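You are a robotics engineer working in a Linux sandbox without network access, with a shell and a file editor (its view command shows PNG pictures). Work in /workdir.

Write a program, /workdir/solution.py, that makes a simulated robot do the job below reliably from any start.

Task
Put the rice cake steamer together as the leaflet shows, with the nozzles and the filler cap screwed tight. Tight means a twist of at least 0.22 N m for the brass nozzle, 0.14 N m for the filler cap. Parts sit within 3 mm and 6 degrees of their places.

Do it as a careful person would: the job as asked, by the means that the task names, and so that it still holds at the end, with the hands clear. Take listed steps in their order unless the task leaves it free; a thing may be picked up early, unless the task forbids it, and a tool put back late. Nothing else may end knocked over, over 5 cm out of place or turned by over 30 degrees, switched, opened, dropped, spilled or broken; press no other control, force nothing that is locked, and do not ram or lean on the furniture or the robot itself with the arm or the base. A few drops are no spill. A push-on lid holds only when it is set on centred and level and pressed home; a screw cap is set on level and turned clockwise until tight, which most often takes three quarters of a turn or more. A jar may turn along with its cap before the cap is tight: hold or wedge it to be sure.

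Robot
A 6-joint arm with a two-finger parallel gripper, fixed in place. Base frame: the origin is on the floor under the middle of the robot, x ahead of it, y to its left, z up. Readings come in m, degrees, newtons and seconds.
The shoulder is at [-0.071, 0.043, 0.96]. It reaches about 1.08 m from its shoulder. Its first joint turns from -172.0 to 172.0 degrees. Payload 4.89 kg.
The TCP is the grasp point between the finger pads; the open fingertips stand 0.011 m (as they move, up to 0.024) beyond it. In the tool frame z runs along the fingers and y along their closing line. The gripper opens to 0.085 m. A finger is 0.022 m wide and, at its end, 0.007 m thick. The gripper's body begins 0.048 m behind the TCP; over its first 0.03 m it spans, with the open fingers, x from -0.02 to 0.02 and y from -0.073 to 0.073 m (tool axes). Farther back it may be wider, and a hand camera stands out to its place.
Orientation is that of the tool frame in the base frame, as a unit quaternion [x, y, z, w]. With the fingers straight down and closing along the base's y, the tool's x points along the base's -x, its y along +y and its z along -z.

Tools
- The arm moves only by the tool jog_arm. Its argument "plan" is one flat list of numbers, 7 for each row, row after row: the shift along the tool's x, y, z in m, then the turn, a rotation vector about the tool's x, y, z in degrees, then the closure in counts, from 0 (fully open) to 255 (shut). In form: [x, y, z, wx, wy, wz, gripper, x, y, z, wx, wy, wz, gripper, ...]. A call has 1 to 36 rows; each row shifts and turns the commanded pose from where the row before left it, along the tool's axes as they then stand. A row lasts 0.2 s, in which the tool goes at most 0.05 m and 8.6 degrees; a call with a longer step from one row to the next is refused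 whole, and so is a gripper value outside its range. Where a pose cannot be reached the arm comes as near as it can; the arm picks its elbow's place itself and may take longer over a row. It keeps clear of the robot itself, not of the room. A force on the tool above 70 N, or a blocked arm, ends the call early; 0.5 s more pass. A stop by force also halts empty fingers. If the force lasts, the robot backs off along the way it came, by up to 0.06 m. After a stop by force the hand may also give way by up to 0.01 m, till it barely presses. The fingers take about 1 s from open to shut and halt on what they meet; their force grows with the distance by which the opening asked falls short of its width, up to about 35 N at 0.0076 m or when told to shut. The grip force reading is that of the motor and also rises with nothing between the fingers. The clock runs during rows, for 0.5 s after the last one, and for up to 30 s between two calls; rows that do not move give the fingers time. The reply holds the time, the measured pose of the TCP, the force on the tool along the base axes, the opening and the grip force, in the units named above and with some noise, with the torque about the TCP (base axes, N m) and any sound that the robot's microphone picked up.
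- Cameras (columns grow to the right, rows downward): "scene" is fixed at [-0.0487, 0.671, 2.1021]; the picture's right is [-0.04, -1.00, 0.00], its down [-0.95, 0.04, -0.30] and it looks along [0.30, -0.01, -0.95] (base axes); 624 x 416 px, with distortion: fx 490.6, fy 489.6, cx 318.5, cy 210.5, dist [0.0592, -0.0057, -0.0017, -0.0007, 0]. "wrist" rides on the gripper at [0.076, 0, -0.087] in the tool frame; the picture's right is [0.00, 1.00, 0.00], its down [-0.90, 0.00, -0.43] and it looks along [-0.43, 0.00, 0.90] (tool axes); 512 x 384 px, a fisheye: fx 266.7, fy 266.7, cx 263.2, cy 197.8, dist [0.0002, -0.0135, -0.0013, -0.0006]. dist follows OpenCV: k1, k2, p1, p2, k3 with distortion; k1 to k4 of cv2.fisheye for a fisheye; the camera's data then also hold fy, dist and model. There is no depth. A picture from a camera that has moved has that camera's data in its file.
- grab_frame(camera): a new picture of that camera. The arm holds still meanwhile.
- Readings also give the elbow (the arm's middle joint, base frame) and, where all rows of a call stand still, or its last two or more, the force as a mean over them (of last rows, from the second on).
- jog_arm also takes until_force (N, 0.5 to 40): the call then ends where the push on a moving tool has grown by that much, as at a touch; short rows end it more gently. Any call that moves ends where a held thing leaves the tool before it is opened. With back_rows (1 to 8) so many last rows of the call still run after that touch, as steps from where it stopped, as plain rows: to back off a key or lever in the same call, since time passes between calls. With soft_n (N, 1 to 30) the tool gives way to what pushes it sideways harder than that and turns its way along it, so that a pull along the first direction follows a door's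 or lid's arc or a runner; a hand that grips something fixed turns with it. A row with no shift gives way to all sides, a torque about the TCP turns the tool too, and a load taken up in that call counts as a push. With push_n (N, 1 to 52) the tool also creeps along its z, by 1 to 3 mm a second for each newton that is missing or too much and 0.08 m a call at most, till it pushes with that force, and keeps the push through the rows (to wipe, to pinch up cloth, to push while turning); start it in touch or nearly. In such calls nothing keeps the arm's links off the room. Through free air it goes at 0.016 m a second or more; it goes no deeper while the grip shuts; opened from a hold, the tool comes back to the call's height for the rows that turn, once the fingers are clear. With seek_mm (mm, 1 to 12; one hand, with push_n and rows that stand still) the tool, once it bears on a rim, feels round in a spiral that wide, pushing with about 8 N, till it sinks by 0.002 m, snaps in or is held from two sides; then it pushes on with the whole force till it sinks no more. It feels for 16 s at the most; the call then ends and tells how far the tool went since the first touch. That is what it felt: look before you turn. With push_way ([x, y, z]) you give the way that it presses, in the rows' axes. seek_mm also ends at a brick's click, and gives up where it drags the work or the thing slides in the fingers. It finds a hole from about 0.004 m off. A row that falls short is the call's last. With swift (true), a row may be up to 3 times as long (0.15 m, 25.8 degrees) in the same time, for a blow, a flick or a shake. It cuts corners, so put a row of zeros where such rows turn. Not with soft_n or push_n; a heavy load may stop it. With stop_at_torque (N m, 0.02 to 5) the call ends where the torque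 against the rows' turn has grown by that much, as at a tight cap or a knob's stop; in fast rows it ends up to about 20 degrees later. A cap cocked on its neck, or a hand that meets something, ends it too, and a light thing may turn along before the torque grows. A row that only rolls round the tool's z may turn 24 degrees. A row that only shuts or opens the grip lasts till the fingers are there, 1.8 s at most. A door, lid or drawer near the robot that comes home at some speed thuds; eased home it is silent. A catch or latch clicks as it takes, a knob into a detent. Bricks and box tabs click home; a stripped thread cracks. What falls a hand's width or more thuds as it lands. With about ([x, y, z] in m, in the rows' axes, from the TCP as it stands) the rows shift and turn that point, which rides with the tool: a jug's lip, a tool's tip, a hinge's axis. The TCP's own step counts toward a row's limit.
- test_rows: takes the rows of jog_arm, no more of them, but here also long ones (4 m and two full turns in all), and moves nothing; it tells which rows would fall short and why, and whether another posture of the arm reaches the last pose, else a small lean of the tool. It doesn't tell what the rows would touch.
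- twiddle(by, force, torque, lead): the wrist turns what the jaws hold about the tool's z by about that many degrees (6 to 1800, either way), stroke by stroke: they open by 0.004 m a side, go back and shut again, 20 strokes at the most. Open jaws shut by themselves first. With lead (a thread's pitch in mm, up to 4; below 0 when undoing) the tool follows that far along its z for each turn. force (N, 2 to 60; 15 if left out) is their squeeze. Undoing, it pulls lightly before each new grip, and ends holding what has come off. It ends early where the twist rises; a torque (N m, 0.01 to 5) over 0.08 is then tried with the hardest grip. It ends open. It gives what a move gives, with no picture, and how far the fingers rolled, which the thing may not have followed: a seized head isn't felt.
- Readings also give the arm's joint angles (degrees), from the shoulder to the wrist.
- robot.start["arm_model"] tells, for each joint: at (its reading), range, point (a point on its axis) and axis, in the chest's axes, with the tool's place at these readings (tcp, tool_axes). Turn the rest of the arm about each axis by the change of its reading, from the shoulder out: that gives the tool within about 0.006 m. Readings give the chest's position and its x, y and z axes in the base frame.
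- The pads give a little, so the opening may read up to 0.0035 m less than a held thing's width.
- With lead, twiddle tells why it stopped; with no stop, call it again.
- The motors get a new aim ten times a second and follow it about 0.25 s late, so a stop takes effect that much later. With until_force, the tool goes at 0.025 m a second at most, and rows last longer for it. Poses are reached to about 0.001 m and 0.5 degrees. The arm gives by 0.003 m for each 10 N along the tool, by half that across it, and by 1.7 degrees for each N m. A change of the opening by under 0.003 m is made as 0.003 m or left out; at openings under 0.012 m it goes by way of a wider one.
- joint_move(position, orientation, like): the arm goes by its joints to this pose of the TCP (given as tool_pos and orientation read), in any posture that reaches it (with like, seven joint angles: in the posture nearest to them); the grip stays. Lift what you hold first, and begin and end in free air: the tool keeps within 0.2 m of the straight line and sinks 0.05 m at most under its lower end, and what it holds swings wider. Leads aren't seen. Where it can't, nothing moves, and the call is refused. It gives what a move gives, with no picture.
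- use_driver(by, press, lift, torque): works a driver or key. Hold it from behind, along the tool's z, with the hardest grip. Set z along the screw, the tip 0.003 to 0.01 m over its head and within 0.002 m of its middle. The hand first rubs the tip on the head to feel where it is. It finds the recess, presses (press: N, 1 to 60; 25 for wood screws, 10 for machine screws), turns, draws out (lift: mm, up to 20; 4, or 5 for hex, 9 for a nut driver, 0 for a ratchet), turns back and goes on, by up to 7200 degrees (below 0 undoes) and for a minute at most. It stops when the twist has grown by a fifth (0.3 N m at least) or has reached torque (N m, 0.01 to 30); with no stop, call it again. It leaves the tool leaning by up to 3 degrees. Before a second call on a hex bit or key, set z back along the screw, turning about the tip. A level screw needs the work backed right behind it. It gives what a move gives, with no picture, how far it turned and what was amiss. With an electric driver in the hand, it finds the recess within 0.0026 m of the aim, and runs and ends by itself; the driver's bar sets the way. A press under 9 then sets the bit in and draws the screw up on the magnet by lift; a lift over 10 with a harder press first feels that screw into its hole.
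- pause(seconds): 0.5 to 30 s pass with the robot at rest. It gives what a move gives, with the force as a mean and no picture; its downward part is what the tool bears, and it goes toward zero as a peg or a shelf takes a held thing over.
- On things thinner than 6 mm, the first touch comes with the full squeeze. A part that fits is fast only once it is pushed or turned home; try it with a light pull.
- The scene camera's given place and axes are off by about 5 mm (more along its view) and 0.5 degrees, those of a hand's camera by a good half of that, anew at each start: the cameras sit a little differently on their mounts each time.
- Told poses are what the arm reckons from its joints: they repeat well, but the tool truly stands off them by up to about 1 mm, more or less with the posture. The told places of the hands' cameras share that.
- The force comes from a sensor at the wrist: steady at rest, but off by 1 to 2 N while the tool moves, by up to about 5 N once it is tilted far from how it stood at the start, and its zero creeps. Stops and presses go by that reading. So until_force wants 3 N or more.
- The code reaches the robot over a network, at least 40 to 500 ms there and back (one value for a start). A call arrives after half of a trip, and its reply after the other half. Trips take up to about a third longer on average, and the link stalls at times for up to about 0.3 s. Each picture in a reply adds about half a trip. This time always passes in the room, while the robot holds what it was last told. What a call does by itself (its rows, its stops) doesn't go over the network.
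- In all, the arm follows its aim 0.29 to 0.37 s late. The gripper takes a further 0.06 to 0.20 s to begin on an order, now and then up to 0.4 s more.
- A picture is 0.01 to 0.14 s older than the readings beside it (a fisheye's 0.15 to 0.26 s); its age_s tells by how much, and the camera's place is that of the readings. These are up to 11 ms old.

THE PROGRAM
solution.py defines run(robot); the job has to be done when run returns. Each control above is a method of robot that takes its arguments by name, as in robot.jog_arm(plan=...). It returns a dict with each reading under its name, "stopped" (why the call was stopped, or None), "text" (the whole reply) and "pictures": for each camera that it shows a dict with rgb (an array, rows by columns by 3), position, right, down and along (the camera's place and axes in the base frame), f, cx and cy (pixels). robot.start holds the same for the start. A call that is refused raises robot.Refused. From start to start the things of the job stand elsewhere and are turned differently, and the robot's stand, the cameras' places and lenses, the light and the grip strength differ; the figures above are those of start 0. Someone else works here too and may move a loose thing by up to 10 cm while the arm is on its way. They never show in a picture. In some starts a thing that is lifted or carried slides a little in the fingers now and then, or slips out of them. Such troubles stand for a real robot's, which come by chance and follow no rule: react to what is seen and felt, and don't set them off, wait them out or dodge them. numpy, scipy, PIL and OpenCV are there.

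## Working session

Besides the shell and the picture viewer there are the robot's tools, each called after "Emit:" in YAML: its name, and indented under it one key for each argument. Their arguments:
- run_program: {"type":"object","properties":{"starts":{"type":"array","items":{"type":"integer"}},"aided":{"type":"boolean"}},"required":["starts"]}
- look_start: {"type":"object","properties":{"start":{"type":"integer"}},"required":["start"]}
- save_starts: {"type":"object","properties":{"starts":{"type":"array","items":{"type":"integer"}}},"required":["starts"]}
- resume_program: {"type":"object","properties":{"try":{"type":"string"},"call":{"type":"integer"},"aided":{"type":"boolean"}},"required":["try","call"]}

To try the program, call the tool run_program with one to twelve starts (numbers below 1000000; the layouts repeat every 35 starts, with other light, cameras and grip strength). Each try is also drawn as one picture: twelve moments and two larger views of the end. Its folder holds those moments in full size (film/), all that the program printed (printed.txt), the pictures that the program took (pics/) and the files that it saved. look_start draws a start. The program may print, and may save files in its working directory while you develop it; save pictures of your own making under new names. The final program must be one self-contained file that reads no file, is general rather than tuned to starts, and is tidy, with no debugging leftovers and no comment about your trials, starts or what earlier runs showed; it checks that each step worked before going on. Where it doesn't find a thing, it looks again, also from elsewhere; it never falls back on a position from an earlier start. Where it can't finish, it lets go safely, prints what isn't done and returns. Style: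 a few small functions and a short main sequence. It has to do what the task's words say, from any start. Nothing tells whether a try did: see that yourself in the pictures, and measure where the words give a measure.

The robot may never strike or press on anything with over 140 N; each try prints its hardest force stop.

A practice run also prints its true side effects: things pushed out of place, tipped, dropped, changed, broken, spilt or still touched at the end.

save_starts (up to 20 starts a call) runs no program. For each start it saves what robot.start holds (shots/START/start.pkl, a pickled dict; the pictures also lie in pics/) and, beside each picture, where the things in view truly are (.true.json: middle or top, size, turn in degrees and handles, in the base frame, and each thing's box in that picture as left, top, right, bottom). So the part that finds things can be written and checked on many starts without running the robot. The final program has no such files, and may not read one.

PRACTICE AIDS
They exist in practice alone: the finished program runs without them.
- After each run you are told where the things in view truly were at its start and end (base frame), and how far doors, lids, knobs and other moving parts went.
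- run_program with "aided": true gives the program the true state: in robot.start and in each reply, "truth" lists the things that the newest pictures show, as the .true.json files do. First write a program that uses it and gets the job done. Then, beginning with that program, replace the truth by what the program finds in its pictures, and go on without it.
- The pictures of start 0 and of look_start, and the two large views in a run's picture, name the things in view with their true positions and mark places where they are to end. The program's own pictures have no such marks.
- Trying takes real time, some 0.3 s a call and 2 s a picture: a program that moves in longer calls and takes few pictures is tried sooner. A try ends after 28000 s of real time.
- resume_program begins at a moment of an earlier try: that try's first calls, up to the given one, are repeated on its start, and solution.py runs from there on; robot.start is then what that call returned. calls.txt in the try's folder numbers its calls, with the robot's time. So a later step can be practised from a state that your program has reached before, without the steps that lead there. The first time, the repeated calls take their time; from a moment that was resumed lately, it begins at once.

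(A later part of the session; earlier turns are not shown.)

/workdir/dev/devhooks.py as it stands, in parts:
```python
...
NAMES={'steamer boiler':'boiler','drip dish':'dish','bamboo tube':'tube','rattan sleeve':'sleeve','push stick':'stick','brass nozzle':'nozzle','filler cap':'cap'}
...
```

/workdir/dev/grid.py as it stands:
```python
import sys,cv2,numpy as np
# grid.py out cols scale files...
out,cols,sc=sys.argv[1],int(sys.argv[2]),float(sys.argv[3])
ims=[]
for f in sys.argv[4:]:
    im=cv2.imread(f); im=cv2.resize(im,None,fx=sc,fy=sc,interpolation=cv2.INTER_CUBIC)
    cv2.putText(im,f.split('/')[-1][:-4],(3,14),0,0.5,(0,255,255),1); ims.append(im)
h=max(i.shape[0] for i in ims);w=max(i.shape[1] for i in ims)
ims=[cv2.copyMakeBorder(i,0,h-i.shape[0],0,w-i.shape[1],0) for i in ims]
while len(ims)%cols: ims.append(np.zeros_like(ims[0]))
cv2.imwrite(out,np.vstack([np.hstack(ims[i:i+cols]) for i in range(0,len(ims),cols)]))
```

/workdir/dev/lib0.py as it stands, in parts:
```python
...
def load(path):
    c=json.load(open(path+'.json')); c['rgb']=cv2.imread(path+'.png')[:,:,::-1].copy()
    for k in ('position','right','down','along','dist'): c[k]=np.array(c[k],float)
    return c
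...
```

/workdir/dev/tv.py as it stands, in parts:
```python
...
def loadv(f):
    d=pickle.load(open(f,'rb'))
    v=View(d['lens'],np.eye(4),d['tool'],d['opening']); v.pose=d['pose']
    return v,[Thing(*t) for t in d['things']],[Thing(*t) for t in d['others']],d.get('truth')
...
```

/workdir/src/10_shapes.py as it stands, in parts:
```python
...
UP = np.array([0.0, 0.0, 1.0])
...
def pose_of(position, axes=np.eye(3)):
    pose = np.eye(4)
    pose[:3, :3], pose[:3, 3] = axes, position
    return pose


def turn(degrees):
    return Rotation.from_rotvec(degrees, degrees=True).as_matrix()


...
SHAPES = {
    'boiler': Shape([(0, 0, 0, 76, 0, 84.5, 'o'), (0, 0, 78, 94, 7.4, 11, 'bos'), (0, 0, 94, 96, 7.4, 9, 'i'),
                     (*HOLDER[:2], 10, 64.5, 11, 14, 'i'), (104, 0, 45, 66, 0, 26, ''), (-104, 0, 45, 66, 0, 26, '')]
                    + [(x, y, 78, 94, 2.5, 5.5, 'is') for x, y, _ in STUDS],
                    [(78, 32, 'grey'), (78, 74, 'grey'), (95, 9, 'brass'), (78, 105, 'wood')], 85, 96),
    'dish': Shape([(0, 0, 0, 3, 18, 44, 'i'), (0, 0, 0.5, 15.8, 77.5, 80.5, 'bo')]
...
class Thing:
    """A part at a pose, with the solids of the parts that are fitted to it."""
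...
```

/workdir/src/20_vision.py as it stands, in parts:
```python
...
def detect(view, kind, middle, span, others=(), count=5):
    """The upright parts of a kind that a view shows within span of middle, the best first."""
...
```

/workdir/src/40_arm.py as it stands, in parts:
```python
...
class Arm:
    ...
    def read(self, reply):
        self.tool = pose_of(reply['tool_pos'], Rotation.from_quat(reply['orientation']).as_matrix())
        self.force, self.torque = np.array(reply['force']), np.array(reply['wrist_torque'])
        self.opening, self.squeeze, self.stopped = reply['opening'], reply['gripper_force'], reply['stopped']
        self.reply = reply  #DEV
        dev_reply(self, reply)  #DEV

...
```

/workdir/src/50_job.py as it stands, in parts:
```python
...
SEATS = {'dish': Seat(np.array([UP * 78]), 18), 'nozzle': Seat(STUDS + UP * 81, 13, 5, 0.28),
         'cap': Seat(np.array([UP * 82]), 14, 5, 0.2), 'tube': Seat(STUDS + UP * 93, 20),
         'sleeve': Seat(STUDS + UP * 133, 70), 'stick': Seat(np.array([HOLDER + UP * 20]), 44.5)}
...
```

Emit:
run_program:
  starts: [1,2,3,4]
  aided: true

```text
start 1: the program ran to its end; ended at 171 s after 78 calls; force stops 0; side effects: none; picture: runs/012_start1/film.png
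truly, at the start (base frame, m): steamer boiler middle [0.462, 0.797, 0.788], turned 42.0 degrees; drip dish middle [0.278, 0.977, 0.752], turned -22.0 degrees; bamboo tube middle [0.592, 0.601, 0.799], turned -48.0 degrees; rattan sleeve middle [0.527, 0.544, 0.764], turned -48.0 degrees; bamboo tube middle [0.639, 0.547, 0.799], turned -8.0 degrees; rattan sleeve middle [0.574, 0.49, 0.764], turned -48.0 degrees; bamboo tube middle [0.687, 0.493, 0.799], turned 32.0 degrees; rattan sleeve middle [0.622, 0.436, 0.764], turned -48.0 degrees; push stick middle [0.736, 0.566, 0.813], turned -48.0 degrees; brass nozzle middle [0.135, 0.94, 0.76], turned -47.0 degrees; brass nozzle middle [0.183, 0.889, 0.76], turned -47.0 degrees; brass nozzle middle [0.23, 0.837, 0.76], turned -47.0 degrees; filler cap middle [0.67, 0.641, 0.755], turned -48.0 degrees
truly, at the end (base frame, m): steamer boiler middle [0.462, 0.797, 0.788], turned 41.0 degrees; drip dish middle [0.278, 0.977, 0.752], turned -22.0 degrees; bamboo tube middle [0.591, 0.605, 0.799], turned -47.0 degrees; rattan sleeve middle [0.527, 0.546, 0.764], turned -47.0 degrees; bamboo tube middle [0.639, 0.552, 0.799], turned -7.0 degrees; rattan sleeve middle [0.575, 0.493, 0.764], turned -47.0 degrees; bamboo tube middle [0.688, 0.5, 0.799], turned 33.0 degrees; rattan sleeve middle [0.624, 0.44, 0.764], turned -47.0 degrees; push stick middle [0.363, 0.811, 0.827], turned -28.0 degrees; brass nozzle middle [0.135, 0.94, 0.76], turned -47.0 degrees; brass nozzle middle [0.183, 0.889, 0.76], turned -47.0 degrees; brass nozzle middle [0.23, 0.837, 0.76], turned -47.0 degrees; filler cap middle [0.463, 0.795, 0.833], turned -20.0 degrees; drip dish tray middle [0.249, 0.95, 0.747], turned -47.0 degrees; leaflet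 middle [0.608, 1.07, 0.873], turned -41.0 degrees
2
   stroke 324 tilt 0.0 height 0.005804115454200565
      truth [([0.462, 0.796, 0.788], 42.0, 0), ([0.463, 0.795, 0.839], -65.0, 0)]
   stroke 324 0.029 t=103.0 p=[462.9 794.2 854.6] F=[-2.3 -2.8  0.3] T=[-0.08 -0.06  0.03] w=31.2 sq=22
      truth [([0.462, 0.796, 0.788], 42.0, 0), ([0.463, 0.795, 0.837], -30.0, 0)]
   stroke 324 0.010 t=112.9 p=[462.9 794.5 853.3] F=[-0.5  0.4  0. ] T=[ 0.   -0.06  0.01] w=31.5 sq=23
      truth [([0.462, 0.796, 0.788], 42.0, 0), ([0.463, 0.795, 0.835], 6.0, 0)]
   stroke 324 0.020 t=122.4 p=[463.  794.7 851.7] F=[-0.4  0.5  0.1] T=[-0.05 -0.03  0.02] w=32.0 sq=23
      truth [([0.462, 0.796, 0.788], 42.0, 0), ([0.463, 0.795, 0.833], 42.0, 0)]
   t=129.9 stopped in row 5: the torque grew by the amount asked; the commanded pose is now the measured one
   stroke 63 -0.119 t=129.9 p=[463.2 794.5 852.1] F=[0. 1. 0.] T=[ 0.01  0.06 -0.12] w=31.5 sq=22
      truth [([0.462, 0.797, 0.788], 41.0, 0), ([0.463, 0.795, 0.833], -10.0, 0)]
   nudge 0.180 t=135.4 p=[462.4 794.2 851.7] F=[-0.4  1.   0.2] T=[-0.07 -0.05  0.17] w=31.5 sq=22
   nudge 0.200 t=136.6 p=[462.4 794.3 851.6] F=[ 0.   0.9 -0.2] T=[-0.09  0.02  0.19] w=31.5 sq=23
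   nudge 0.250 t=137.8 p=[462.3 794.3 851.6] F=[-0.6  0.4  0. ] T=[-0.05 -0.08  0.24] w=31.5 sq=23
    check cap q 0.99 moved [-0.3  0.  -0.8] turn [ 0. -0. -0.] lean 0.0 err [-0.7 -0.5 -2.6] tilt 0 [v11]
== saved cap done call 63 t=141 real=449 cpu=24
plan stick (736,568) cost 2.2 tilt 4 pick slack 44 roll -148 place slack 59 roll -141
    pick stick q 0.77 moved [ 0.5 -1.7 -0. ] turn [0. 0. 0.] lean 0.0 err [ 0.8 -0.1 -2. ] tilt 0 [v12]
   shut t=150.7 p=[743.2 574.4 873.8] F=[ 0.2  0.9 -0.1] T=[-0.13  0.03  0.01] w=14.0 sq=22
   0.86/0.87 held stick q 0.86 moved [-2.3 -1.4  0.3] turn [-0.6  1.  -0. ] lean 1.1 err [-0.7 -0.1 -1.3] tilt 0 [v13]
    boiler boiler q 0.95 moved [ 0.3  0.3 -0. ] turn [ 0.   0.  -1.5] lean 0.0  [v14]
   0.77/0.81 held stick q 0.77 moved [ 0.4  0.4 -0. ] turn [ 0.1 -0.2  0. ] lean 0.4 err [ 0.3 -0.6 -1.7] tilt 1 [v15]
   off [-0.4 -0.6 -0.5] [-0.1 -0.   0.3]
   t=167.0 stopped in row 24: the force on the tool changed by as much as was asked; the commanded pose now lies on the row's line, as far along as the tool got
   down, short by -1.9 t=167.0 p=[369.  813.4 887.9] F=[0.4 0.9 1.4] T=[-0.1   0.06  0.02] w=14.0 sq=22
    check stick q 0.87 moved [ 0.4  0.1 -4.2] turn [0.1 0.2 0. ] lean 0.2 err [-0.2 -0.5 -4. ] tilt 0 [v16]
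== saved stick done call 77 t=170 real=564 cpu=25

start 2: the program ran to its end; ended at 142 s after 60 calls; force stops 0; side effects: none; picture: runs/012_start2/film.png
truly, at the start (base frame, m): steamer boiler middle [0.565, 0.578, 0.788], turned 36.0 degrees; drip dish middle [0.344, 0.805, 0.752], turned -6.0 degrees; bamboo tube middle [0.695, 0.409, 0.799], turned -48.0 degrees; rattan sleeve middle [0.631, 0.35, 0.764], turned -48.0 degrees; bamboo tube middle [0.744, 0.355, 0.799], turned -8.0 degrees; rattan sleeve middle [0.659, 0.279, 0.764], turned 172.0 degrees; bamboo tube middle [0.805, 0.31, 0.799], turned -88.0 degrees; rattan sleeve middle [0.728, 0.244, 0.764], turned -48.0 degrees; push stick middle [0.84, 0.376, 0.813], turned -48.0 degrees; brass nozzle middle [0.217, 0.729, 0.76], turned -31.0 degrees; brass nozzle middle [0.258, 0.676, 0.76], turned 71.0 degrees; brass nozzle middle [0.337, 0.658, 0.76], turned -31.0 degrees; filler cap middle [0.773, 0.45, 0.755], turned -48.0 degrees
truly, at the end (base frame, m): steamer boiler middle [0.565, 0.578, 0.788], turned 36.0 degrees; drip dish middle [0.344, 0.805, 0.752], turned -6.0 degrees; bamboo tube middle [0.695, 0.409, 0.799], turned -48.0 degrees; rattan sleeve middle [0.631, 0.35, 0.764], turned -48.0 degrees; bamboo tube middle [0.744, 0.355, 0.799], turned -8.0 degrees; rattan sleeve middle [0.659, 0.279, 0.764], turned 172.0 degrees; bamboo tube middle [0.805, 0.31, 0.799], turned -88.0 degrees; rattan sleeve middle [0.728, 0.244, 0.764], turned -48.0 degrees; push stick middle [0.84, 0.376, 0.813], turned -48.0 degrees; brass nozzle middle [0.217, 0.729, 0.76], turned -31.0 degrees; brass nozzle middle [0.258, 0.676, 0.76], turned 71.0 degrees; brass nozzle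 middle [0.337, 0.658, 0.76], turned -31.0 degrees; filler cap middle [0.563, 0.509, 0.829], turned 55.0 degrees; leaflet middle [0.823, 0.763, 0.873], turned -44.0 degrees; bamboo tube tray middle [0.74, 0.352, 0.752], turned -48.0 degrees; drip dish tray middle [0.323, 0.771, 0.747], turned -31.0 degrees
458.1) tube(692.5,415.6) tube(805.0,316.2) tube(742.2,361.8) sleeve(627.3,356.3) sleeve(657.3,284.0) sleeve(726.8,248.8) stick(839.7,382.8)
   loose dish(337.8,811.2) nozzle(251.9,679.0) nozzle(332.2,661.6) nozzle(209.6,733.2) cap(770.9,458.1) tube(692.5,415.6) tube(805.0,316.2) tube(742.2,361.8) sleeve(627.3,356.3) sleeve(657.3,284.0) sleeve(726.8,248.8) stick(839.7,382.8)
== saved surveyed call 16 t=39 real=117 cpu=11
plan cap (771,458) cost 0.8 tilt 0 pick slack 80 roll 124 place slack 155 roll 102
    pick cap q 0.94 moved [-0.2 -3.   0.2] turn [0. 0. 0.] lean 0.0 err [-2.3  5.1  0.2] tilt 0 [v3]
   shut t=51.7 p=[770.8 454.7 773.8] F=[-0.3 -0.2  0.6] T=[ 0.02 -0.03  0.01] w=31.5 sq=41
   0.37/0.85 held cap q 0.85 moved [-1.7  0.   1.6] turn [0.1 0.2 0. ] lean 0.3 err [-4.   4.1  2. ] tilt 0 [v4]
    boiler boiler q 0.38 moved [-1.7  4.3 -0.1] turn [ 0.   0.  -0.6] lean 0.0  [v5]
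   0.81/0.92 held cap q 0.92 moved [-0.9  0.5  1. ] turn [0.8 0.4 0. ] lean 0.8 err [-4.5  4.7  2.2] tilt 0 [v6]
   off [ 0.4 -0.2 -1. ] [-0.2  0.1 -0.2]
   t=61.5 stopped in row 4: the force on the tool changed by as much as was asked; the commanded pose now lies on the row's line, as far along as the tool got
   down, short by 11.7 t=61.5 p=[565.6 569.3 865.8] F=[0.1 0.  0.8] T=[-0.01 -0.01  0.02] w=31.5 sq=40
== saved set call 27 t=62 real=185 cpu=12
   first turn t=63.5 p=[563.9 568.5 865.7] F=[-0.4  1.3  2.8] T=[0.01 0.02 0.01] w=31.5 sq=41
   stroke 324 tilt 8.537736562175269e-07 height 0.01675163429334925
      truth [([0.565, 0.578, 0.788], 36.0, 0)]
   stroke 324 0.020 t=84.9 p=[562.4 570.  867.6] F=[-0.2  0.3  0.2] T=[-0.03 -0.03  0.02] w=0.0 sq=33
      truth [([0.565, 0.578, 0.788], 36.0, 0)]
   stroke 324 -0.000 t=95.0 p=[562.5 569.9 865.9] F=[-0.5  0.   0.1] T=[ 0.   -0.08  0.  ] w=0.0 sq=23
      truth [([0.565, 0.578, 0.788], 36.0, 0)]
   stroke 324 0.020 t=105.2 p=[562.3 569.8 865. ] F=[-0.1  0.2  0. ] T=[-0.03 -0.03  0.02] w=0.0 sq=24
      truth [([0.565, 0.578, 0.788], 36.0, 0)]
   stroke 324 0.010 t=115.5 p=[562.4 570.  863.2] F=[-0.3  0.2  0. ] T=[-0.03 -0.06  0.01] w=0.0 sq=22
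      truth [([0.565, 0.578, 0.788], 36.0, 0)]
   stroke 324 0.000 t=125.8 p=[562.7 570.1 861.9] F=[-0.1  0.1  0. ] T=[-0.01 -0.02  0.  ] w=0.0 sq=22
      truth [([0.565, 0.578, 0.788], 36.0, 0)]
   stroke 324 0.010 t=135.9 p=[562.6 570.1 859.8] F=[-0.3 -0.1  0. ] T=[ 0.01 -0.05  0.01] w=0.0 sq=24
      truth [([0.565, 0.578, 0.788], 36.0, 0)]
Not done: the cap does not get tight

start 3: the program ran to its end; ended at 176 s after 77 calls; force stops 0; side effects: none; picture: runs/012_start3/film.png
truly, at the start (base frame, m): steamer boiler middle [0.402, 0.714, 0.788], turned -89.0 degrees; drip dish middle [0.205, 0.926, 0.752], turned -20.0 degrees; bamboo tube middle [0.539, 0.543, 0.799], turned -45.0 degrees; rattan sleeve middle [0.478, 0.481, 0.764], turned -45.0 degrees; bamboo tube middle [0.59, 0.492, 0.799], turned -5.0 degrees; rattan sleeve middle [0.529, 0.43, 0.764], turned -45.0 degrees; bamboo tube middle [0.624, 0.425, 0.799], turned 106.0 degrees; rattan sleeve middle [0.553, 0.36, 0.764], turned -45.0 degrees; push stick middle [0.686, 0.516, 0.813], turned -45.0 degrees; brass nozzle middle [0.063, 0.884, 0.76], turned -45.0 degrees; brass nozzle middle [0.113, 0.834, 0.76], turned -45.0 degrees; brass nozzle middle [0.162, 0.785, 0.76], turned -45.0 degrees; filler cap middle [0.615, 0.587, 0.755], turned -45.0 degrees; bamboo tube tray middle [0.587, 0.488, 0.752], turned -45.0 degrees
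truly, at the end (base frame, m): steamer boiler middle [0.402, 0.714, 0.788], turned -92.0 degrees; drip dish middle [0.205, 0.926, 0.752], turned -20.0 degrees; bamboo tube middle [0.539, 0.545, 0.799], turned -44.0 degrees; rattan sleeve middle [0.478, 0.483, 0.764], turned -44.0 degrees; bamboo tube middle [0.59, 0.495, 0.799], turned -4.0 degrees; rattan sleeve middle [0.529, 0.432, 0.764], turned -44.0 degrees; bamboo tube middle [0.625, 0.429, 0.799], turned 106.0 degrees; rattan sleeve middle [0.555, 0.362, 0.764], turned -44.0 degrees; push stick middle [0.48, 0.777, 0.827], turned -26.0 degrees; brass nozzle middle [0.063, 0.884, 0.76], turned -45.0 degrees; brass nozzle middle [0.113, 0.834, 0.76], turned -45.0 degrees; brass nozzle middle [0.162, 0.785, 0.76], turned -45.0 degrees; filler cap middle [0.4, 0.714, 0.833], turned 9.0 degrees; leaflet middle [0.554, 0.95, 0.873], turned -48.0 degrees; bamboo tube tray middle [0.587, 0.491, 0.752], turned -44.0 degrees; drip dish tray middle [0.176, 0.898, 0.747], turned -45.0 degrees
.788], -89.0, 0), ([0.4, 0.713, 0.839], -35.0, 0)]
   stroke 324 0.018 t=97.5 p=[399.6 714.9 856.7] F=[-1.5  3.1 -0.2] T=[0.01 0.   0.02] w=31.6 sq=33
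      truth [([0.402, 0.713, 0.788], -89.0, 0), ([0.4, 0.713, 0.837], 0.0, 0)]
   stroke 324 0.037 t=108.8 p=[399.5 714.8 855.2] F=[-2.6  3.7 -0.3] T=[-0.03 -0.11  0.04] w=31.6 sq=33
      truth [([0.402, 0.713, 0.788], -89.0, 0), ([0.4, 0.713, 0.835], 36.0, 0)]
   stroke 324 0.031 t=119.6 p=[399.5 714.6 853.4] F=[-3.1 -0.6  0. ] T=[ 0.05 -0.02  0.03] w=32.0 sq=32
      truth [([0.402, 0.713, 0.788], -89.0, 0), ([0.4, 0.713, 0.833], 72.0, 0)]
   t=127.9 stopped in row 5: the torque grew by the amount asked; the commanded pose is now the measured one
   stroke 58 -0.081 t=127.9 p=[399.9 714.2 853.5] F=[-0.2  1.2  0. ] T=[-0.07  0.01 -0.08] w=31.6 sq=32
      truth [([0.402, 0.714, 0.788], -92.0, 0), ([0.4, 0.714, 0.833], 24.0, 0)]
   nudge 0.089 t=134.3 p=[399.9 714.8 853.7] F=[-1.6  3.1 -0.4] T=[0.02 0.02 0.08] w=31.2 sq=32
   nudge 0.169 t=135.8 p=[399.9 714.7 853.7] F=[-1.8  3.2  0. ] T=[ 0.01 -0.02  0.16] w=31.2 sq=32
   nudge 0.188 t=137.1 p=[399.9 714.6 853.7] F=[-1.9  3.3 -0.1] T=[-0.02 -0.05  0.18] w=31.2 sq=33
   nudge 0.209 t=138.5 p=[400.  714.6 853.6] F=[-1.2  3.3 -0.3] T=[-0.01  0.06  0.2 ] w=31.2 sq=33
    check cap q 1.00 moved [-0.8 -0.4 -0.7] turn [-0.  -0.1  0. ] lean 0.1 err [-0.4  0.  -0.3] tilt 0 [v7]
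== saved cap done call 61 t=142 real=483 cpu=13
plan stick (686,518) cost 4.1 tilt 8 pick slack 126 roll -149 place slack 50 roll -147
    pick stick q 0.80 moved [ 1.2 -0.7 -0. ] turn [0. 0. 0.] lean 0.0 err [1.4 1.5 0.2] tilt 0 [v8]
   shut t=152.8 p=[690.5 522.9 874.7] F=[-0.2 -0.2  0.8] T=[-0.09 -0.05  0.  ] w=14.0 sq=33
   0.73/0.75 held stick q 0.73 moved [-1.  -0.6  0.1] turn [-0.3  0.4 -0. ] lean 0.4 err [0.2 1.1 0.7] tilt 0 [v9]
    boiler boiler q 0.92 moved [ 0.3 -0.5  0. ] turn [ 0.  0. -2.] lean 0.0  [v10]
   0.76/0.73 held stick q 0.76 moved [-0.3 -0.3  0.1] turn [-0.1  0.1 -0. ] lean 0.0 err [0.6 1.5 0.4] tilt 1 [v11]
   off [-0.1 -0.2 -0.6] [-0.1 -0.   0.3]
   t=171.4 stopped in row 23: the force on the tool changed by as much as was asked; the commanded pose now lies on the row's line, as far along as the tool got
   down, short by -1.7 t=171.4 p=[483.7 778.4 889. ] F=[0.  0.1 0.8] T=[-0.01 -0.03  0.  ] w=14.0 sq=33
    check stick q 0.77 moved [ 0.8 -0.2 -2.7] turn [-0.1  0.2 -0. ] lean 0.2 err [ 1.2  0.8 -0.4] tilt 0 [v12]
== saved stick done call 76 t=174 real=605 cpu=14

start 4: the program ran to its end; ended at 189 s after 75 calls; force stops 0; side effects: none; picture: runs/012_start4/film.png
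truly, at the start (base frame, m): steamer boiler middle [0.505, 0.639, 0.788], turned -117.0 degrees; drip dish middle [0.349, 0.851, 0.752], turned -21.0 degrees; bamboo tube middle [0.681, 0.477, 0.799], turned -46.0 degrees; rattan sleeve middle [0.619, 0.417, 0.764], turned -46.0 degrees; bamboo tube middle [0.715, 0.421, 0.799], turned -89.0 degrees; rattan sleeve middle [0.669, 0.365, 0.764], turned -46.0 degrees; bamboo tube middle [0.781, 0.374, 0.799], turned 34.0 degrees; rattan sleeve middle [0.719, 0.313, 0.764], turned -46.0 degrees; push stick middle [0.827, 0.448, 0.813], turned -46.0 degrees; brass nozzle middle [0.207, 0.81, 0.76], turned -46.0 degrees; brass nozzle middle [0.256, 0.76, 0.76], turned -46.0 degrees; brass nozzle middle [0.305, 0.71, 0.76], turned -46.0 degrees; filler cap middle [0.758, 0.52, 0.755], turned -46.0 degrees
truly, at the end (base frame, m): steamer boiler middle [0.505, 0.639, 0.788], turned -117.0 degrees; drip dish middle [0.349, 0.851, 0.752], turned -21.0 degrees; bamboo tube middle [0.681, 0.477, 0.799], turned -46.0 degrees; rattan sleeve middle [0.619, 0.417, 0.764], turned -46.0 degrees; bamboo tube middle [0.715, 0.421, 0.799], turned -89.0 degrees; rattan sleeve middle [0.669, 0.365, 0.764], turned -46.0 degrees; bamboo tube middle [0.781, 0.374, 0.799], turned 34.0 degrees; rattan sleeve middle [0.719, 0.313, 0.764], turned -46.0 degrees; push stick middle [0.601, 0.663, 0.827], turned -23.0 degrees; brass nozzle middle [0.207, 0.81, 0.76], turned -46.0 degrees; brass nozzle middle [0.256, 0.76, 0.76], turned -46.0 degrees; brass nozzle middle [0.305, 0.71, 0.76], turned -46.0 degrees; filler cap middle [0.503, 0.64, 0.833], turned -22.0 degrees; leaflet middle [0.717, 0.912, 0.873], turned -45.0 degrees; bamboo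 tube tray middle [0.728, 0.422, 0.752], turned -46.0 degrees; drip dish tray middle [0.321, 0.823, 0.747], turned -46.0 degrees
.5] F=[0.4 0.  0.6] T=[-0.01  0.03  0.02] w=31.9 sq=33
== saved set call 33 t=89 real=254 cpu=18
   first turn t=91.2 p=[503.2 640.5 858.2] F=[-0.2 -0.2  2.9] T=[-0.03 -0.05  0.04] w=31.9 sq=33
   stroke 324 tilt 0.0 height 0.0056875910819739195
      truth [([0.505, 0.639, 0.788], -117.0, 0), ([0.503, 0.64, 0.839], -72.0, 0)]
   stroke 324 0.030 t=110.8 p=[503.5 641.4 856.4] F=[-0.2  0.4  0.2] T=[-0.02 -0.05  0.03] w=31.1 sq=32
      truth [([0.505, 0.639, 0.788], -117.0, 0), ([0.503, 0.64, 0.837], -37.0, 0)]
   stroke 324 0.020 t=121.3 p=[503.2 640.8 855.3] F=[ 0.1 -0.7  0.5] T=[ 0.05 -0.04  0.02] w=31.9 sq=32
      truth [([0.505, 0.639, 0.788], -117.0, 0), ([0.503, 0.64, 0.835], -1.0, 0)]
   stroke 324 -0.020 t=133.2 p=[503.  640.7 853.5] F=[ 0.7 -0.2  0.4] T=[ 0.03  0.   -0.02] w=31.9 sq=32
      truth [([0.505, 0.639, 0.788], -117.0, 0), ([0.503, 0.64, 0.833], 36.0, 0)]
   t=142.8 stopped in row 4: the torque grew by the amount asked; the commanded pose is now the measured one
   stroke 60 -0.161 t=142.8 p=[502.8 640.9 853.6] F=[-1.   1.   0.2] T=[ 0.01  0.01 -0.16] w=31.1 sq=33
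      truth [([0.505, 0.639, 0.788], -117.0, 0), ([0.503, 0.64, 0.833], -19.0, 0)]
   nudge 0.220 t=149.2 p=[503.8 641.1 853.9] F=[0.2 0.5 0.1] T=[-0.04 -0.01  0.23] w=31.6 sq=33
    check cap q 0.99 moved [-0.2  0.1 -0.4] turn [ 0.  -0.1  0. ] lean 0.1 err [-0.   1.1 -0.1] tilt 0 [v9]
== saved cap done call 60 t=153 real=465 cpu=18
plan stick (827,449) cost 2.6 tilt -4 pick slack 40 roll -29 place slack 67 roll -32
    pick stick q 0.74 moved [-0.7 -1.2 -0.1] turn [0. 0. 0.] lean 0.0 err [-0.6 -0.1  0.5] tilt 0 [v10]
   shut t=166.0 p=[828.6 450.1 875.7] F=[-0.1  0.1  0.4] T=[-0.01 -0.06  0.02] w=14.0 sq=33
   0.75/0.89 held stick q 0.89 moved [ 0.5  3.3 -0.2] turn [ 1.1 -0.3  0. ] lean 0.6 err [ 0.1  0.5 -0.2] tilt 0 [v11]
    boiler boiler q 0.96 moved [-0.3 -0.1 -0.1] turn [0. 0. 0.] lean 0.0  [v12]
   0.85/0.85 held stick q 0.85 moved [-0.  -0.3  0.1] turn [-0.2  0.  -0. ] lean 0.5 err [0.2 0.7 0.1] tilt 1 [v13]
   off [ 0.1  0.3 -0.5] [ 0.1  0.4 -0.1]
   t=183.5 stopped in row 23: the force on the tool changed by as much as was asked; the commanded pose now lies on the row's line, as far along as the tool got
   down, short by -2.0 t=183.5 p=[602.9 666.  889.6] F=[0.4 0.7 0.7] T=[-0.04 -0.02  0.03] w=14.0 sq=33
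    check stick q 0.86 moved [-0.6 -0.  -5.4] turn [ 0.1 -0.1  0. ] lean 0.2 err [ 0.4  1.3 -3.1] tilt 0 [v14]
== saved stick done call 74 t=186 real=589 cpu=20
```

```bash
cd /workdir; ls -d --full-time -l runs/* | tail -4; grep -h "== saved" runs/01[2-5]*/printed.txt
```

```text
drwxr-xr-x 4 agent agent  4096 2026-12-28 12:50:33.544288628 +0000 runs/012_start1
drwxr-xr-x 4 agent agent  4096 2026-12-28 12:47:20.240297309 +0000 runs/012_start2
drwxr-xr-x 4 agent agent  4096 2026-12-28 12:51:11.460286925 +0000 runs/012_start3
drwxr-xr-x 4 agent agent  4096 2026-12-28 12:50:56.412287601 +0000 runs/012_start4
== saved surveyed call 24 t=66 real=184 cpu=22
== saved set call 35 t=90 real=264 cpu=23
== saved cap done call 63 t=141 real=449 cpu=24
== saved stick done call 77 t=170 real=564 cpu=25
== saved surveyed call 16 t=39 real=117 cpu=11
== saved set call 27 t=62 real=185 cpu=12
== saved surveyed call 16 t=42 real=124 cpu=11
== saved set call 29 t=72 real=226 cpu=13
== saved cap done call 61 t=142 real=483 cpu=13
== saved stick done call 76 t=174 real=605 cpu=14
== saved surveyed call 20 t=58 real=162 cpu=17
== saved set call 33 t=89 real=254 cpu=18
== saved cap done call 60 t=153 real=465 cpu=18
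== saved stick done call 74 t=186 real=589 cpu=20
```

```bash
cd /workdir; for s in 1 2 3 4; do echo "--- $s"; grep -v "loose\|truth\|stroke\|nudge" runs/012_start$s/printed.txt | cut -c1-150 | head -13;  grep loose runs/012_start$s/printed.txt | tr -cd 'a-z \n' | awk '{printf "%d ", NF-1}'; echo; done; ls runs/012_start2/pics | head -20
```

```text
--- 1
scene [0.4499 0.8017 0.74  ] 0.19847601652145386
boiler [0.4631 0.795  0.74  ] 0.8058806657791138
calibration [-0.86 -0.41 -1.93  0.    0.   -0.12 -1.51 -1.54 -2.17 -0.11  0.42  0.14] [0.4623 0.7946 0.7381] 0.95461505651474
== saved surveyed call 24 t=66 real=184 cpu=22
plan cap (669,641) cost 6.0 tilt 4 pick slack 56 roll -152 place slack 42 roll -158
    pick cap q 1.00 moved [-0.  -0.2 -0. ] turn [0. 0. 0.] lean 0.0 err [-0.9 -0.3 -1.9] tilt 0 [v7]
   shut t=78.3 p=[668.2 640.7 772.8] F=[-0.1  0.4  0.6] T=[-0.06  0.    0.  ] w=32.0 sq=23
   0.96/0.98 held cap q 0.96 moved [-0.  -0.1  0.1] turn [ 0.1 -0.1  0. ] lean 0.1 err [-0.8 -0.7 -1.8] tilt 0 [v8]
    boiler boiler q 0.99 moved [ 0.3 -0.1  0.1] turn [0. 0. 0.] lean 0.0  [v9]
   1.00/1.00 held cap q 1.00 moved [0.2 0.1 0. ] turn [ 0.1 -0.2  0. ] lean 0.3 err [-1.2 -0.8 -1.5] tilt 0 [v10]
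   off [ 0.1 -0.5 -0.9] [ 0.2 -0.2  0. ]
   t=89.8 stopped in row 11: the force on the tool changed by as much as was asked; the commanded pose now lies on the row's line, as far along as the
   down, short by 0.8 t=89.8 p=[461.7 793.8 856.6] F=[0.  0.4 0.6] T=[-0.03  0.04 -0.02] w=32.0 sq=22
6 10 11 11 12 12 
--- 2
scene [0.5627 0.5771 0.74  ] 0.11200836300849915
boiler [0.5627 0.57   0.74  ] 0.8664081692695618
calibration [ 1.79  4.67 -2.49  0.    0.    0.09 -1.37 -0.79  5.86 -0.76  0.76  0.21] [0.5645 0.5746 0.7375] 0.5893681645393372
== saved surveyed call 16 t=39 real=117 cpu=11
plan cap (771,458) cost 0.8 tilt 0 pick slack 80 roll 124 place slack 155 roll 102
    pick cap q 0.94 moved [-0.2 -3.   0.2] turn [0. 0. 0.] lean 0.0 err [-2.3  5.1  0.2] tilt 0 [v3]
   shut t=51.7 p=[770.8 454.7 773.8] F=[-0.3 -0.2  0.6] T=[ 0.02 -0.03  0.01] w=31.5 sq=41
   0.37/0.85 held cap q 0.85 moved [-1.7  0.   1.6] turn [0.1 0.2 0. ] lean 0.3 err [-4.   4.1  2. ] tilt 0 [v4]
    boiler boiler q 0.38 moved [-1.7  4.3 -0.1] turn [ 0.   0.  -0.6] lean 0.0  [v5]
   0.81/0.92 held cap q 0.92 moved [-0.9  0.5  1. ] turn [0.8 0.4 0. ] lean 0.8 err [-4.5  4.7  2.2] tilt 0 [v6]
   off [ 0.4 -0.2 -1. ] [-0.2  0.1 -0.2]
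   t=61.5 stopped in row 4: the force on the tool changed by as much as was asked; the commanded pose now lies on the row's line, as far along as the 
   down, short by 11.7 t=61.5 p=[565.6 569.3 865.8] F=[0.1 0.  0.8] T=[-0.01 -0.01  0.02] w=31.5 sq=40
8 12 
--- 3
scene [0.4034 0.6946 0.74  ] 0.15716198086738586
boiler [0.4028 0.7152 0.74  ] 0.804931104183197
calibration [-2.5  -0.66  0.27  0.    0.    0.25  1.46 -2.56  3.42 -0.25  0.15  0.12] [0.4003 0.7145 0.7403] 0.9408935308456421
== saved surveyed call 16 t=42 real=124 cpu=11
plan cap (615,588) cost 1.1 tilt 0 pick slack 117 roll 137 place slack 124 roll 104
    pick cap q 0.99 moved [ 0.4 -0.3 -0.1] turn [0. 0. 0.] lean 0.0 err [0.6 0.9 0.2] tilt 0 [v3]
   shut t=56.4 p=[616.2 587.4 774.4] F=[-0.2  0.   0.4] T=[ 0.   -0.03 -0.01] w=31.6 sq=33
   0.76/0.98 held cap q 0.98 moved [ 1.4 -0.5 -0.1] turn [0.3 0.1 0. ] lean 0.2 err [ 0.9  0.5 -0.6] tilt 0 [v4]
    boiler boiler q 0.95 moved [ 0.2 -0.1  0.1] turn [0. 0. 0.] lean 0.0  [v5]
   0.96/0.98 held cap q 0.96 moved [-0.3  0.3 -0.1] turn [0. 0. 0.] lean 0.3 err [1.1 0.8 0.3] tilt 0 [v6]
   off [-0.4  0.7 -0.3] [ 0.2 -0.2  0.1]
   t=72.4 stopped in row 11: the force on the tool changed by as much as was asked; the commanded pose now lies on the row's line, as far along as the
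   down, short by 0.6 t=72.4 p=[399.2 714.  858.4] F=[-0.2  0.   0.6] T=[ 0.   -0.03  0.  ] w=31.6 sq=33
8 12 
--- 4
scene [0.4983 0.6388 0.74  ] 0.27255070209503174
boiler [0.5029 0.6365 0.74  ] 0.7986275553703308
calibration [ 0.33  4.86  0.53  0.    0.    0.13  0.61  3.37 -2.47 -0.26  0.38  0.05] [0.5033 0.6414 0.7405] 0.9422813653945923
== saved surveyed call 20 t=58 real=162 cpu=17
plan cap (758,521) cost 1.0 tilt 0 pick slack 54 roll 48 place slack 136 roll 52
    pick cap q 0.99 moved [-0.2  0.1 -0.1] turn [0. 0. 0.] lean 0.0 err [0.3 1.4 0.4] tilt 0 [v5]
   shut t=72.4 p=[758.8 520.3 774.6] F=[0.2 0.5 0.6] T=[-0.08 -0.02  0.  ] w=31.9 sq=33
   0.92/0.93 held cap q 0.92 moved [ 0.1  0.  -0.2] turn [ 0.  0. -0.] lean 0.1 err [-0.3  0.7  0.5] tilt 0 [v6]
    boiler boiler q 0.98 moved [-0.1 -0.3 -0.2] turn [0. 0. 0.] lean 0.0  [v7]
   0.82/0.91 held cap q 0.91 moved [ 0.6  0.4 -0.1] turn [ 0.1 -0.1  0. ] lean 0.1 err [ 0.6  0.8 -0.1] tilt 0 [v8]
   off [-0.3  0.6 -0.4] [ 0.1  0.1 -0.3]
   t=88.9 stopped in row 11: the force on the tool changed by as much as was asked; the commanded pose now lies on the row's line, as far along as the
   down, short by 0.7 t=88.9 p=[503.3 640.8 858.5] F=[0.4 0.  0.6] T=[-0.01  0.03  0.02] w=31.9 sq=33
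7 11 12 12 
000_scene.json
000_scene.png
000_wrist.json
000_wrist.png
002_wrist.json
002_wrist.png
005_wrist.json
005_wrist.png
007_wrist.json
007_wrist.png
010_wrist.json
010_wrist.png
013_wrist.json
013_wrist.png
015_wrist.json
015_wrist.png
018_wrist.json
018_wrist.png
021_wrist.json
021_wrist.png
```

```bash
cd /workdir; python3 - <<'EOF'
import pickle,glob,json
import numpy as np
for s in (1,3):
  for f in sorted(glob.glob(f'runs/012_start{s}/v*.pkl'))[1:]:
    d=pickle.load(open(f,'rb'))
    print(f[-22:],[(t['name'][-5:],t['centre'][:2]) for t in d['truth'] or [] if t['name'] in('bamboo tube','push stick')])
print({tuple(t['foot_top_z']) for s in range(20) for t in json.load(open(f'shots/{s}/pics/000_scene.true.json'))['things'] if 'boiler' in t['name']})
EOF
grep -A3 "plan stick" runs/012_start3/printed.txt; sed -n 60,70p runs/012_start3/calls.txt;  python3 dev/grid.py dev/a.png 2 0.7 runs/012_start3/v008*.jpg runs/012_start3/v009*.jpg
```

```text
_start1/v002_loose.pkl [(' tube', [0.592, 0.601]), (' tube', [0.639, 0.547]), (' tube', [0.687, 0.493]), ('stick', [0.736, 0.566])]
_start1/v003_loose.pkl [(' tube', [0.592, 0.601]), (' tube', [0.639, 0.547]), (' tube', [0.687, 0.493]), ('stick', [0.736, 0.566])]
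_start1/v004_loose.pkl [(' tube', [0.592, 0.601]), (' tube', [0.639, 0.547]), (' tube', [0.687, 0.493]), ('stick', [0.736, 0.566])]
_start1/v005_loose.pkl [(' tube', [0.592, 0.601]), (' tube', [0.639, 0.547]), (' tube', [0.687, 0.493]), ('stick', [0.736, 0.566])]
_start1/v006_loose.pkl [(' tube', [0.592, 0.601]), (' tube', [0.639, 0.547]), (' tube', [0.687, 0.493]), ('stick', [0.736, 0.566])]
art1/v007_pick_cap.pkl [(' tube', [0.592, 0.601]), (' tube', [0.639, 0.547]), (' tube', [0.687, 0.493]), ('stick', [0.736, 0.566])]
art1/v008_held_cap.pkl [(' tube', [0.592, 0.601]), (' tube', [0.639, 0.547]), (' tube', [0.687, 0.493]), ('stick', [0.736, 0.566])]
v009_boiler_boiler.pkl [(' tube', [0.592, 0.601]), (' tube', [0.639, 0.547]), (' tube', [0.687, 0.493]), ('stick', [0.736, 0.566])]
art1/v010_held_cap.pkl [(' tube', [0.592, 0.601]), (' tube', [0.639, 0.547]), (' tube', [0.687, 0.493]), ('stick', [0.736, 0.566])]
rt1/v011_check_cap.pkl [(' tube', [0.592, 0.601]), (' tube', [0.639, 0.547]), (' tube', [0.687, 0.493]), ('stick', [0.736, 0.566])]
t1/v012_pick_stick.pkl [(' tube', [0.592, 0.601]), (' tube', [0.639, 0.547]), (' tube', [0.687, 0.493]), ('stick', [0.736, 0.566])]
t1/v013_held_stick.pkl [(' tube', [0.591, 0.605]), (' tube', [0.639, 0.552]), (' tube', [0.688, 0.5]), ('stick', [0.343, 0.795])]
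v014_boiler_boiler.pkl [(' tube', [0.591, 0.605]), (' tube', [0.639, 0.552]), (' tube', [0.688, 0.5]), ('stick', [0.343, 0.795])]
t1/v015_held_stick.pkl [(' tube', [0.591, 0.605]), (' tube', [0.639, 0.552]), (' tube', [0.688, 0.5]), ('stick', [0.362, 0.808])]
1/v016_check_stick.pkl [(' tube', [0.591, 0.605]), (' tube', [0.639, 0.552]), (' tube', [0.688, 0.5]), ('stick', [0.363, 0.811])]
_start3/v002_loose.pkl [(' tube', [0.539, 0.543]), (' tube', [0.59, 0.492]), (' tube', [0.624, 0.425]), ('stick', [0.686, 0.516])]
art3/v003_pick_cap.pkl [(' tube', [0.539, 0.543]), (' tube', [0.59, 0.492]), (' tube', [0.624, 0.425]), ('stick', [0.686, 0.516])]
art3/v004_held_cap.pkl [(' tube', [0.539, 0.543]), (' tube', [0.59, 0.492]), (' tube', [0.624, 0.425]), ('stick', [0.686, 0.516])]
v005_boiler_boiler.pkl [(' tube', [0.539, 0.543]), (' tube', [0.59, 0.492]), (' tube', [0.624, 0.425]), ('stick', [0.686, 0.516])]
art3/v006_held_cap.pkl [(' tube', [0.539, 0.543]), (' tube', [0.59, 0.492]), (' tube', [0.624, 0.425]), ('stick', [0.686, 0.516])]
rt3/v007_check_cap.pkl [(' tube', [0.539, 0.543]), (' tube', [0.59, 0.492]), (' tube', [0.624, 0.425]), ('stick', [0.686, 0.516])]
t3/v008_pick_stick.pkl [(' tube', [0.539, 0.543]), (' tube', [0.59, 0.492]), (' tube', [0.624, 0.425]), ('stick', [0.686, 0.516])]
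t3/v009_held_stick.pkl [(' tube', [0.539, 0.545]), (' tube', [0.59, 0.495]), (' tube', [0.625, 0.429]), ('stick', [0.457, 0.773])]
v010_boiler_boiler.pkl [(' tube', [0.539, 0.545]), (' tube', [0.59, 0.495]), (' tube', [0.625, 0.429]), ('stick', [0.457, 0.773])]
t3/v011_held_stick.pkl [(' tube', [0.539, 0.545]), (' tube', [0.59, 0.495]), (' tube', [0.625, 0.429]), ('stick', [0.478, 0.777])]
3/v012_check_stick.pkl [(' tube', [0.539, 0.545]), (' tube', [0.59, 0.495]), (' tube', [0.625, 0.429]), ('stick', [0.48, 0.777])]
{(0.74, 0.836)}
plan stick (686,518) cost 4.1 tilt 8 pick slack 126 roll -149 place slack 50 roll -147
    pick stick q 0.80 moved [ 1.2 -0.7 -0. ] turn [0. 0. 0.] lean 0.0 err [1.4 1.5 0.2] tilt 0 [v8]
   shut t=152.8 p=[690.5 522.9 874.7] F=[-0.2 -0.2  0.8] T=[-0.09 -0.05  0.  ] w=14.0 sq=33
   0.73/0.75 held stick q 0.73 moved [-1.  -0.6  0.1] turn [-0.3  0.4 -0. ] lean 0.4 err [0.2 1.1 0.7] tilt 0 [v9]
60 142.1 s jog_arm
61 142.4 s grab_frame
62 147.1 s jog_arm
63 147.4 s grab_frame
64 151.2 s jog_arm
65 152.8 s jog_arm
66 154.4 s jog_arm
67 158.0 s jog_arm
68 158.4 s grab_frame
69 161.0 s jog_arm
70 161.3 s grab_frame
```

View /workdir/dev/a.png

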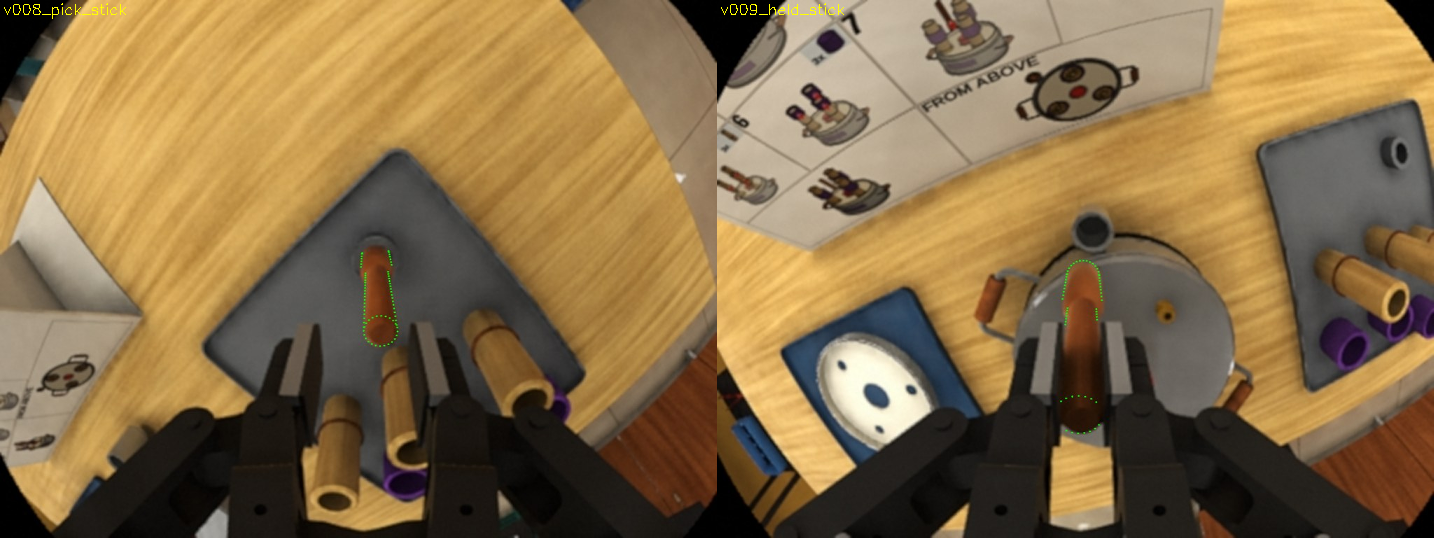

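```bash
cd /workdir; cat > dev/t2.py <<'EOF'
exec(open('dev/tv.py').read())
for f in sys.argv[1:]:
    v,T,O,tr=loadv(f)
    b=[t for t in tr if 'boiler' in t['name']]
    oth=[Thing('boiler',pose_of([*b[0]['centre'][:2],.74],turn(UP*b[0]['yaw']))@pose_of((0,-.002,0)))] if b else []
    middle=np.r_[v.pose[:2,3]+0.3*v.pose[:2,2]*(v.pose[2,3]-.74),.744]
    print(f[5:25],end=' ')
    for kind in list(SHAPES)[1:]:
        tt=[t for t in tr if NAMES.get(t['name'])==kind and np.hypot(*(middle-t['centre'])[:2])<0.25]
        F=detect(v,kind,middle,0.28,oth,len(SEATS[kind].places)+2)
        used=[]
        if tt or any(f[1]>0.6 for f in F): print('|',kind,end=' ')
        for t in tt:
            m=[i for i,(p,q,s) in enumerate(F) if np.hypot(*(p[:3,3]-t['centre'])[:2])<0.006]; used+=m
            print('%.2f'%F[m[0]][1] if m else 'MISS',end=' ')
        print(*['false(%.2f s%.2f %.0fmm)'%(q,s,min([1000*np.hypot(*(p[:3,3]-t['centre'])[:2]) for t in tr if NAMES.get(t['name'])==kind],default=999)) for i,(p,q,s) in enumerate(F) if i not in used and q>0.6],end=' ')
    print()
EOF
python3 dev/t2.py runs/012_start[14]/v*loose.pkl;  python3 dev/grid.py dev/a.png 3 0.62 runs/012_start1/v00[1-3]*.jpg runs/012_start4/v00[1-3]*.jpg
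```

```text
012_start1/v001_loos  | nozzle false(0.62 s0.13 304mm) | cap 0.99  | tube 0.98 1.00 0.92  | sleeve MISS MISS 1.00 false(0.65 s0.78 6mm) | stick 0.84 false(0.60 s0.34 16mm) 
012_start1/v002_loos | dish 0.99  | nozzle 0.99 0.92 0.98     | stick false(0.64 s0.27 734mm) 
012_start1/v003_loos   | cap 1.00  | tube 0.92 1.00 0.89  | sleeve 0.94 MISS MISS false(0.76 s0.21 10mm) | stick 0.89 false(0.60 s0.45 16mm) 
012_start1/v004_loos | dish 0.98  | nozzle 0.92 0.96 0.93      
012_start1/v005_loos  | nozzle false(0.60 s0.50 577mm) | cap 1.00  | tube 0.95 0.98 0.98  | sleeve MISS 0.97 0.93  | stick 0.83  
012_start1/v006_loos | dish 0.98  | nozzle 0.95 0.88 0.97 false(0.73 s0.13 173mm)  | tube false(0.63 s0.37 732mm)   
012_start4/v001_loos   | cap 1.00  | tube 0.96 0.96 0.97  | sleeve 1.00 0.96 0.99  | stick 0.81  
012_start4/v002_loos | dish 0.86  | nozzle 0.95 0.97 0.93      
012_start4/v003_loos   | cap 0.78  | tube 0.93 0.95 0.96  | sleeve 0.98 0.93 0.99  | stick 0.94 false(0.86 s0.26 10mm) false(0.72 s0.67 8mm) 
012_start4/v004_loos | dish 0.88  | nozzle 0.98 0.96 0.95      
```

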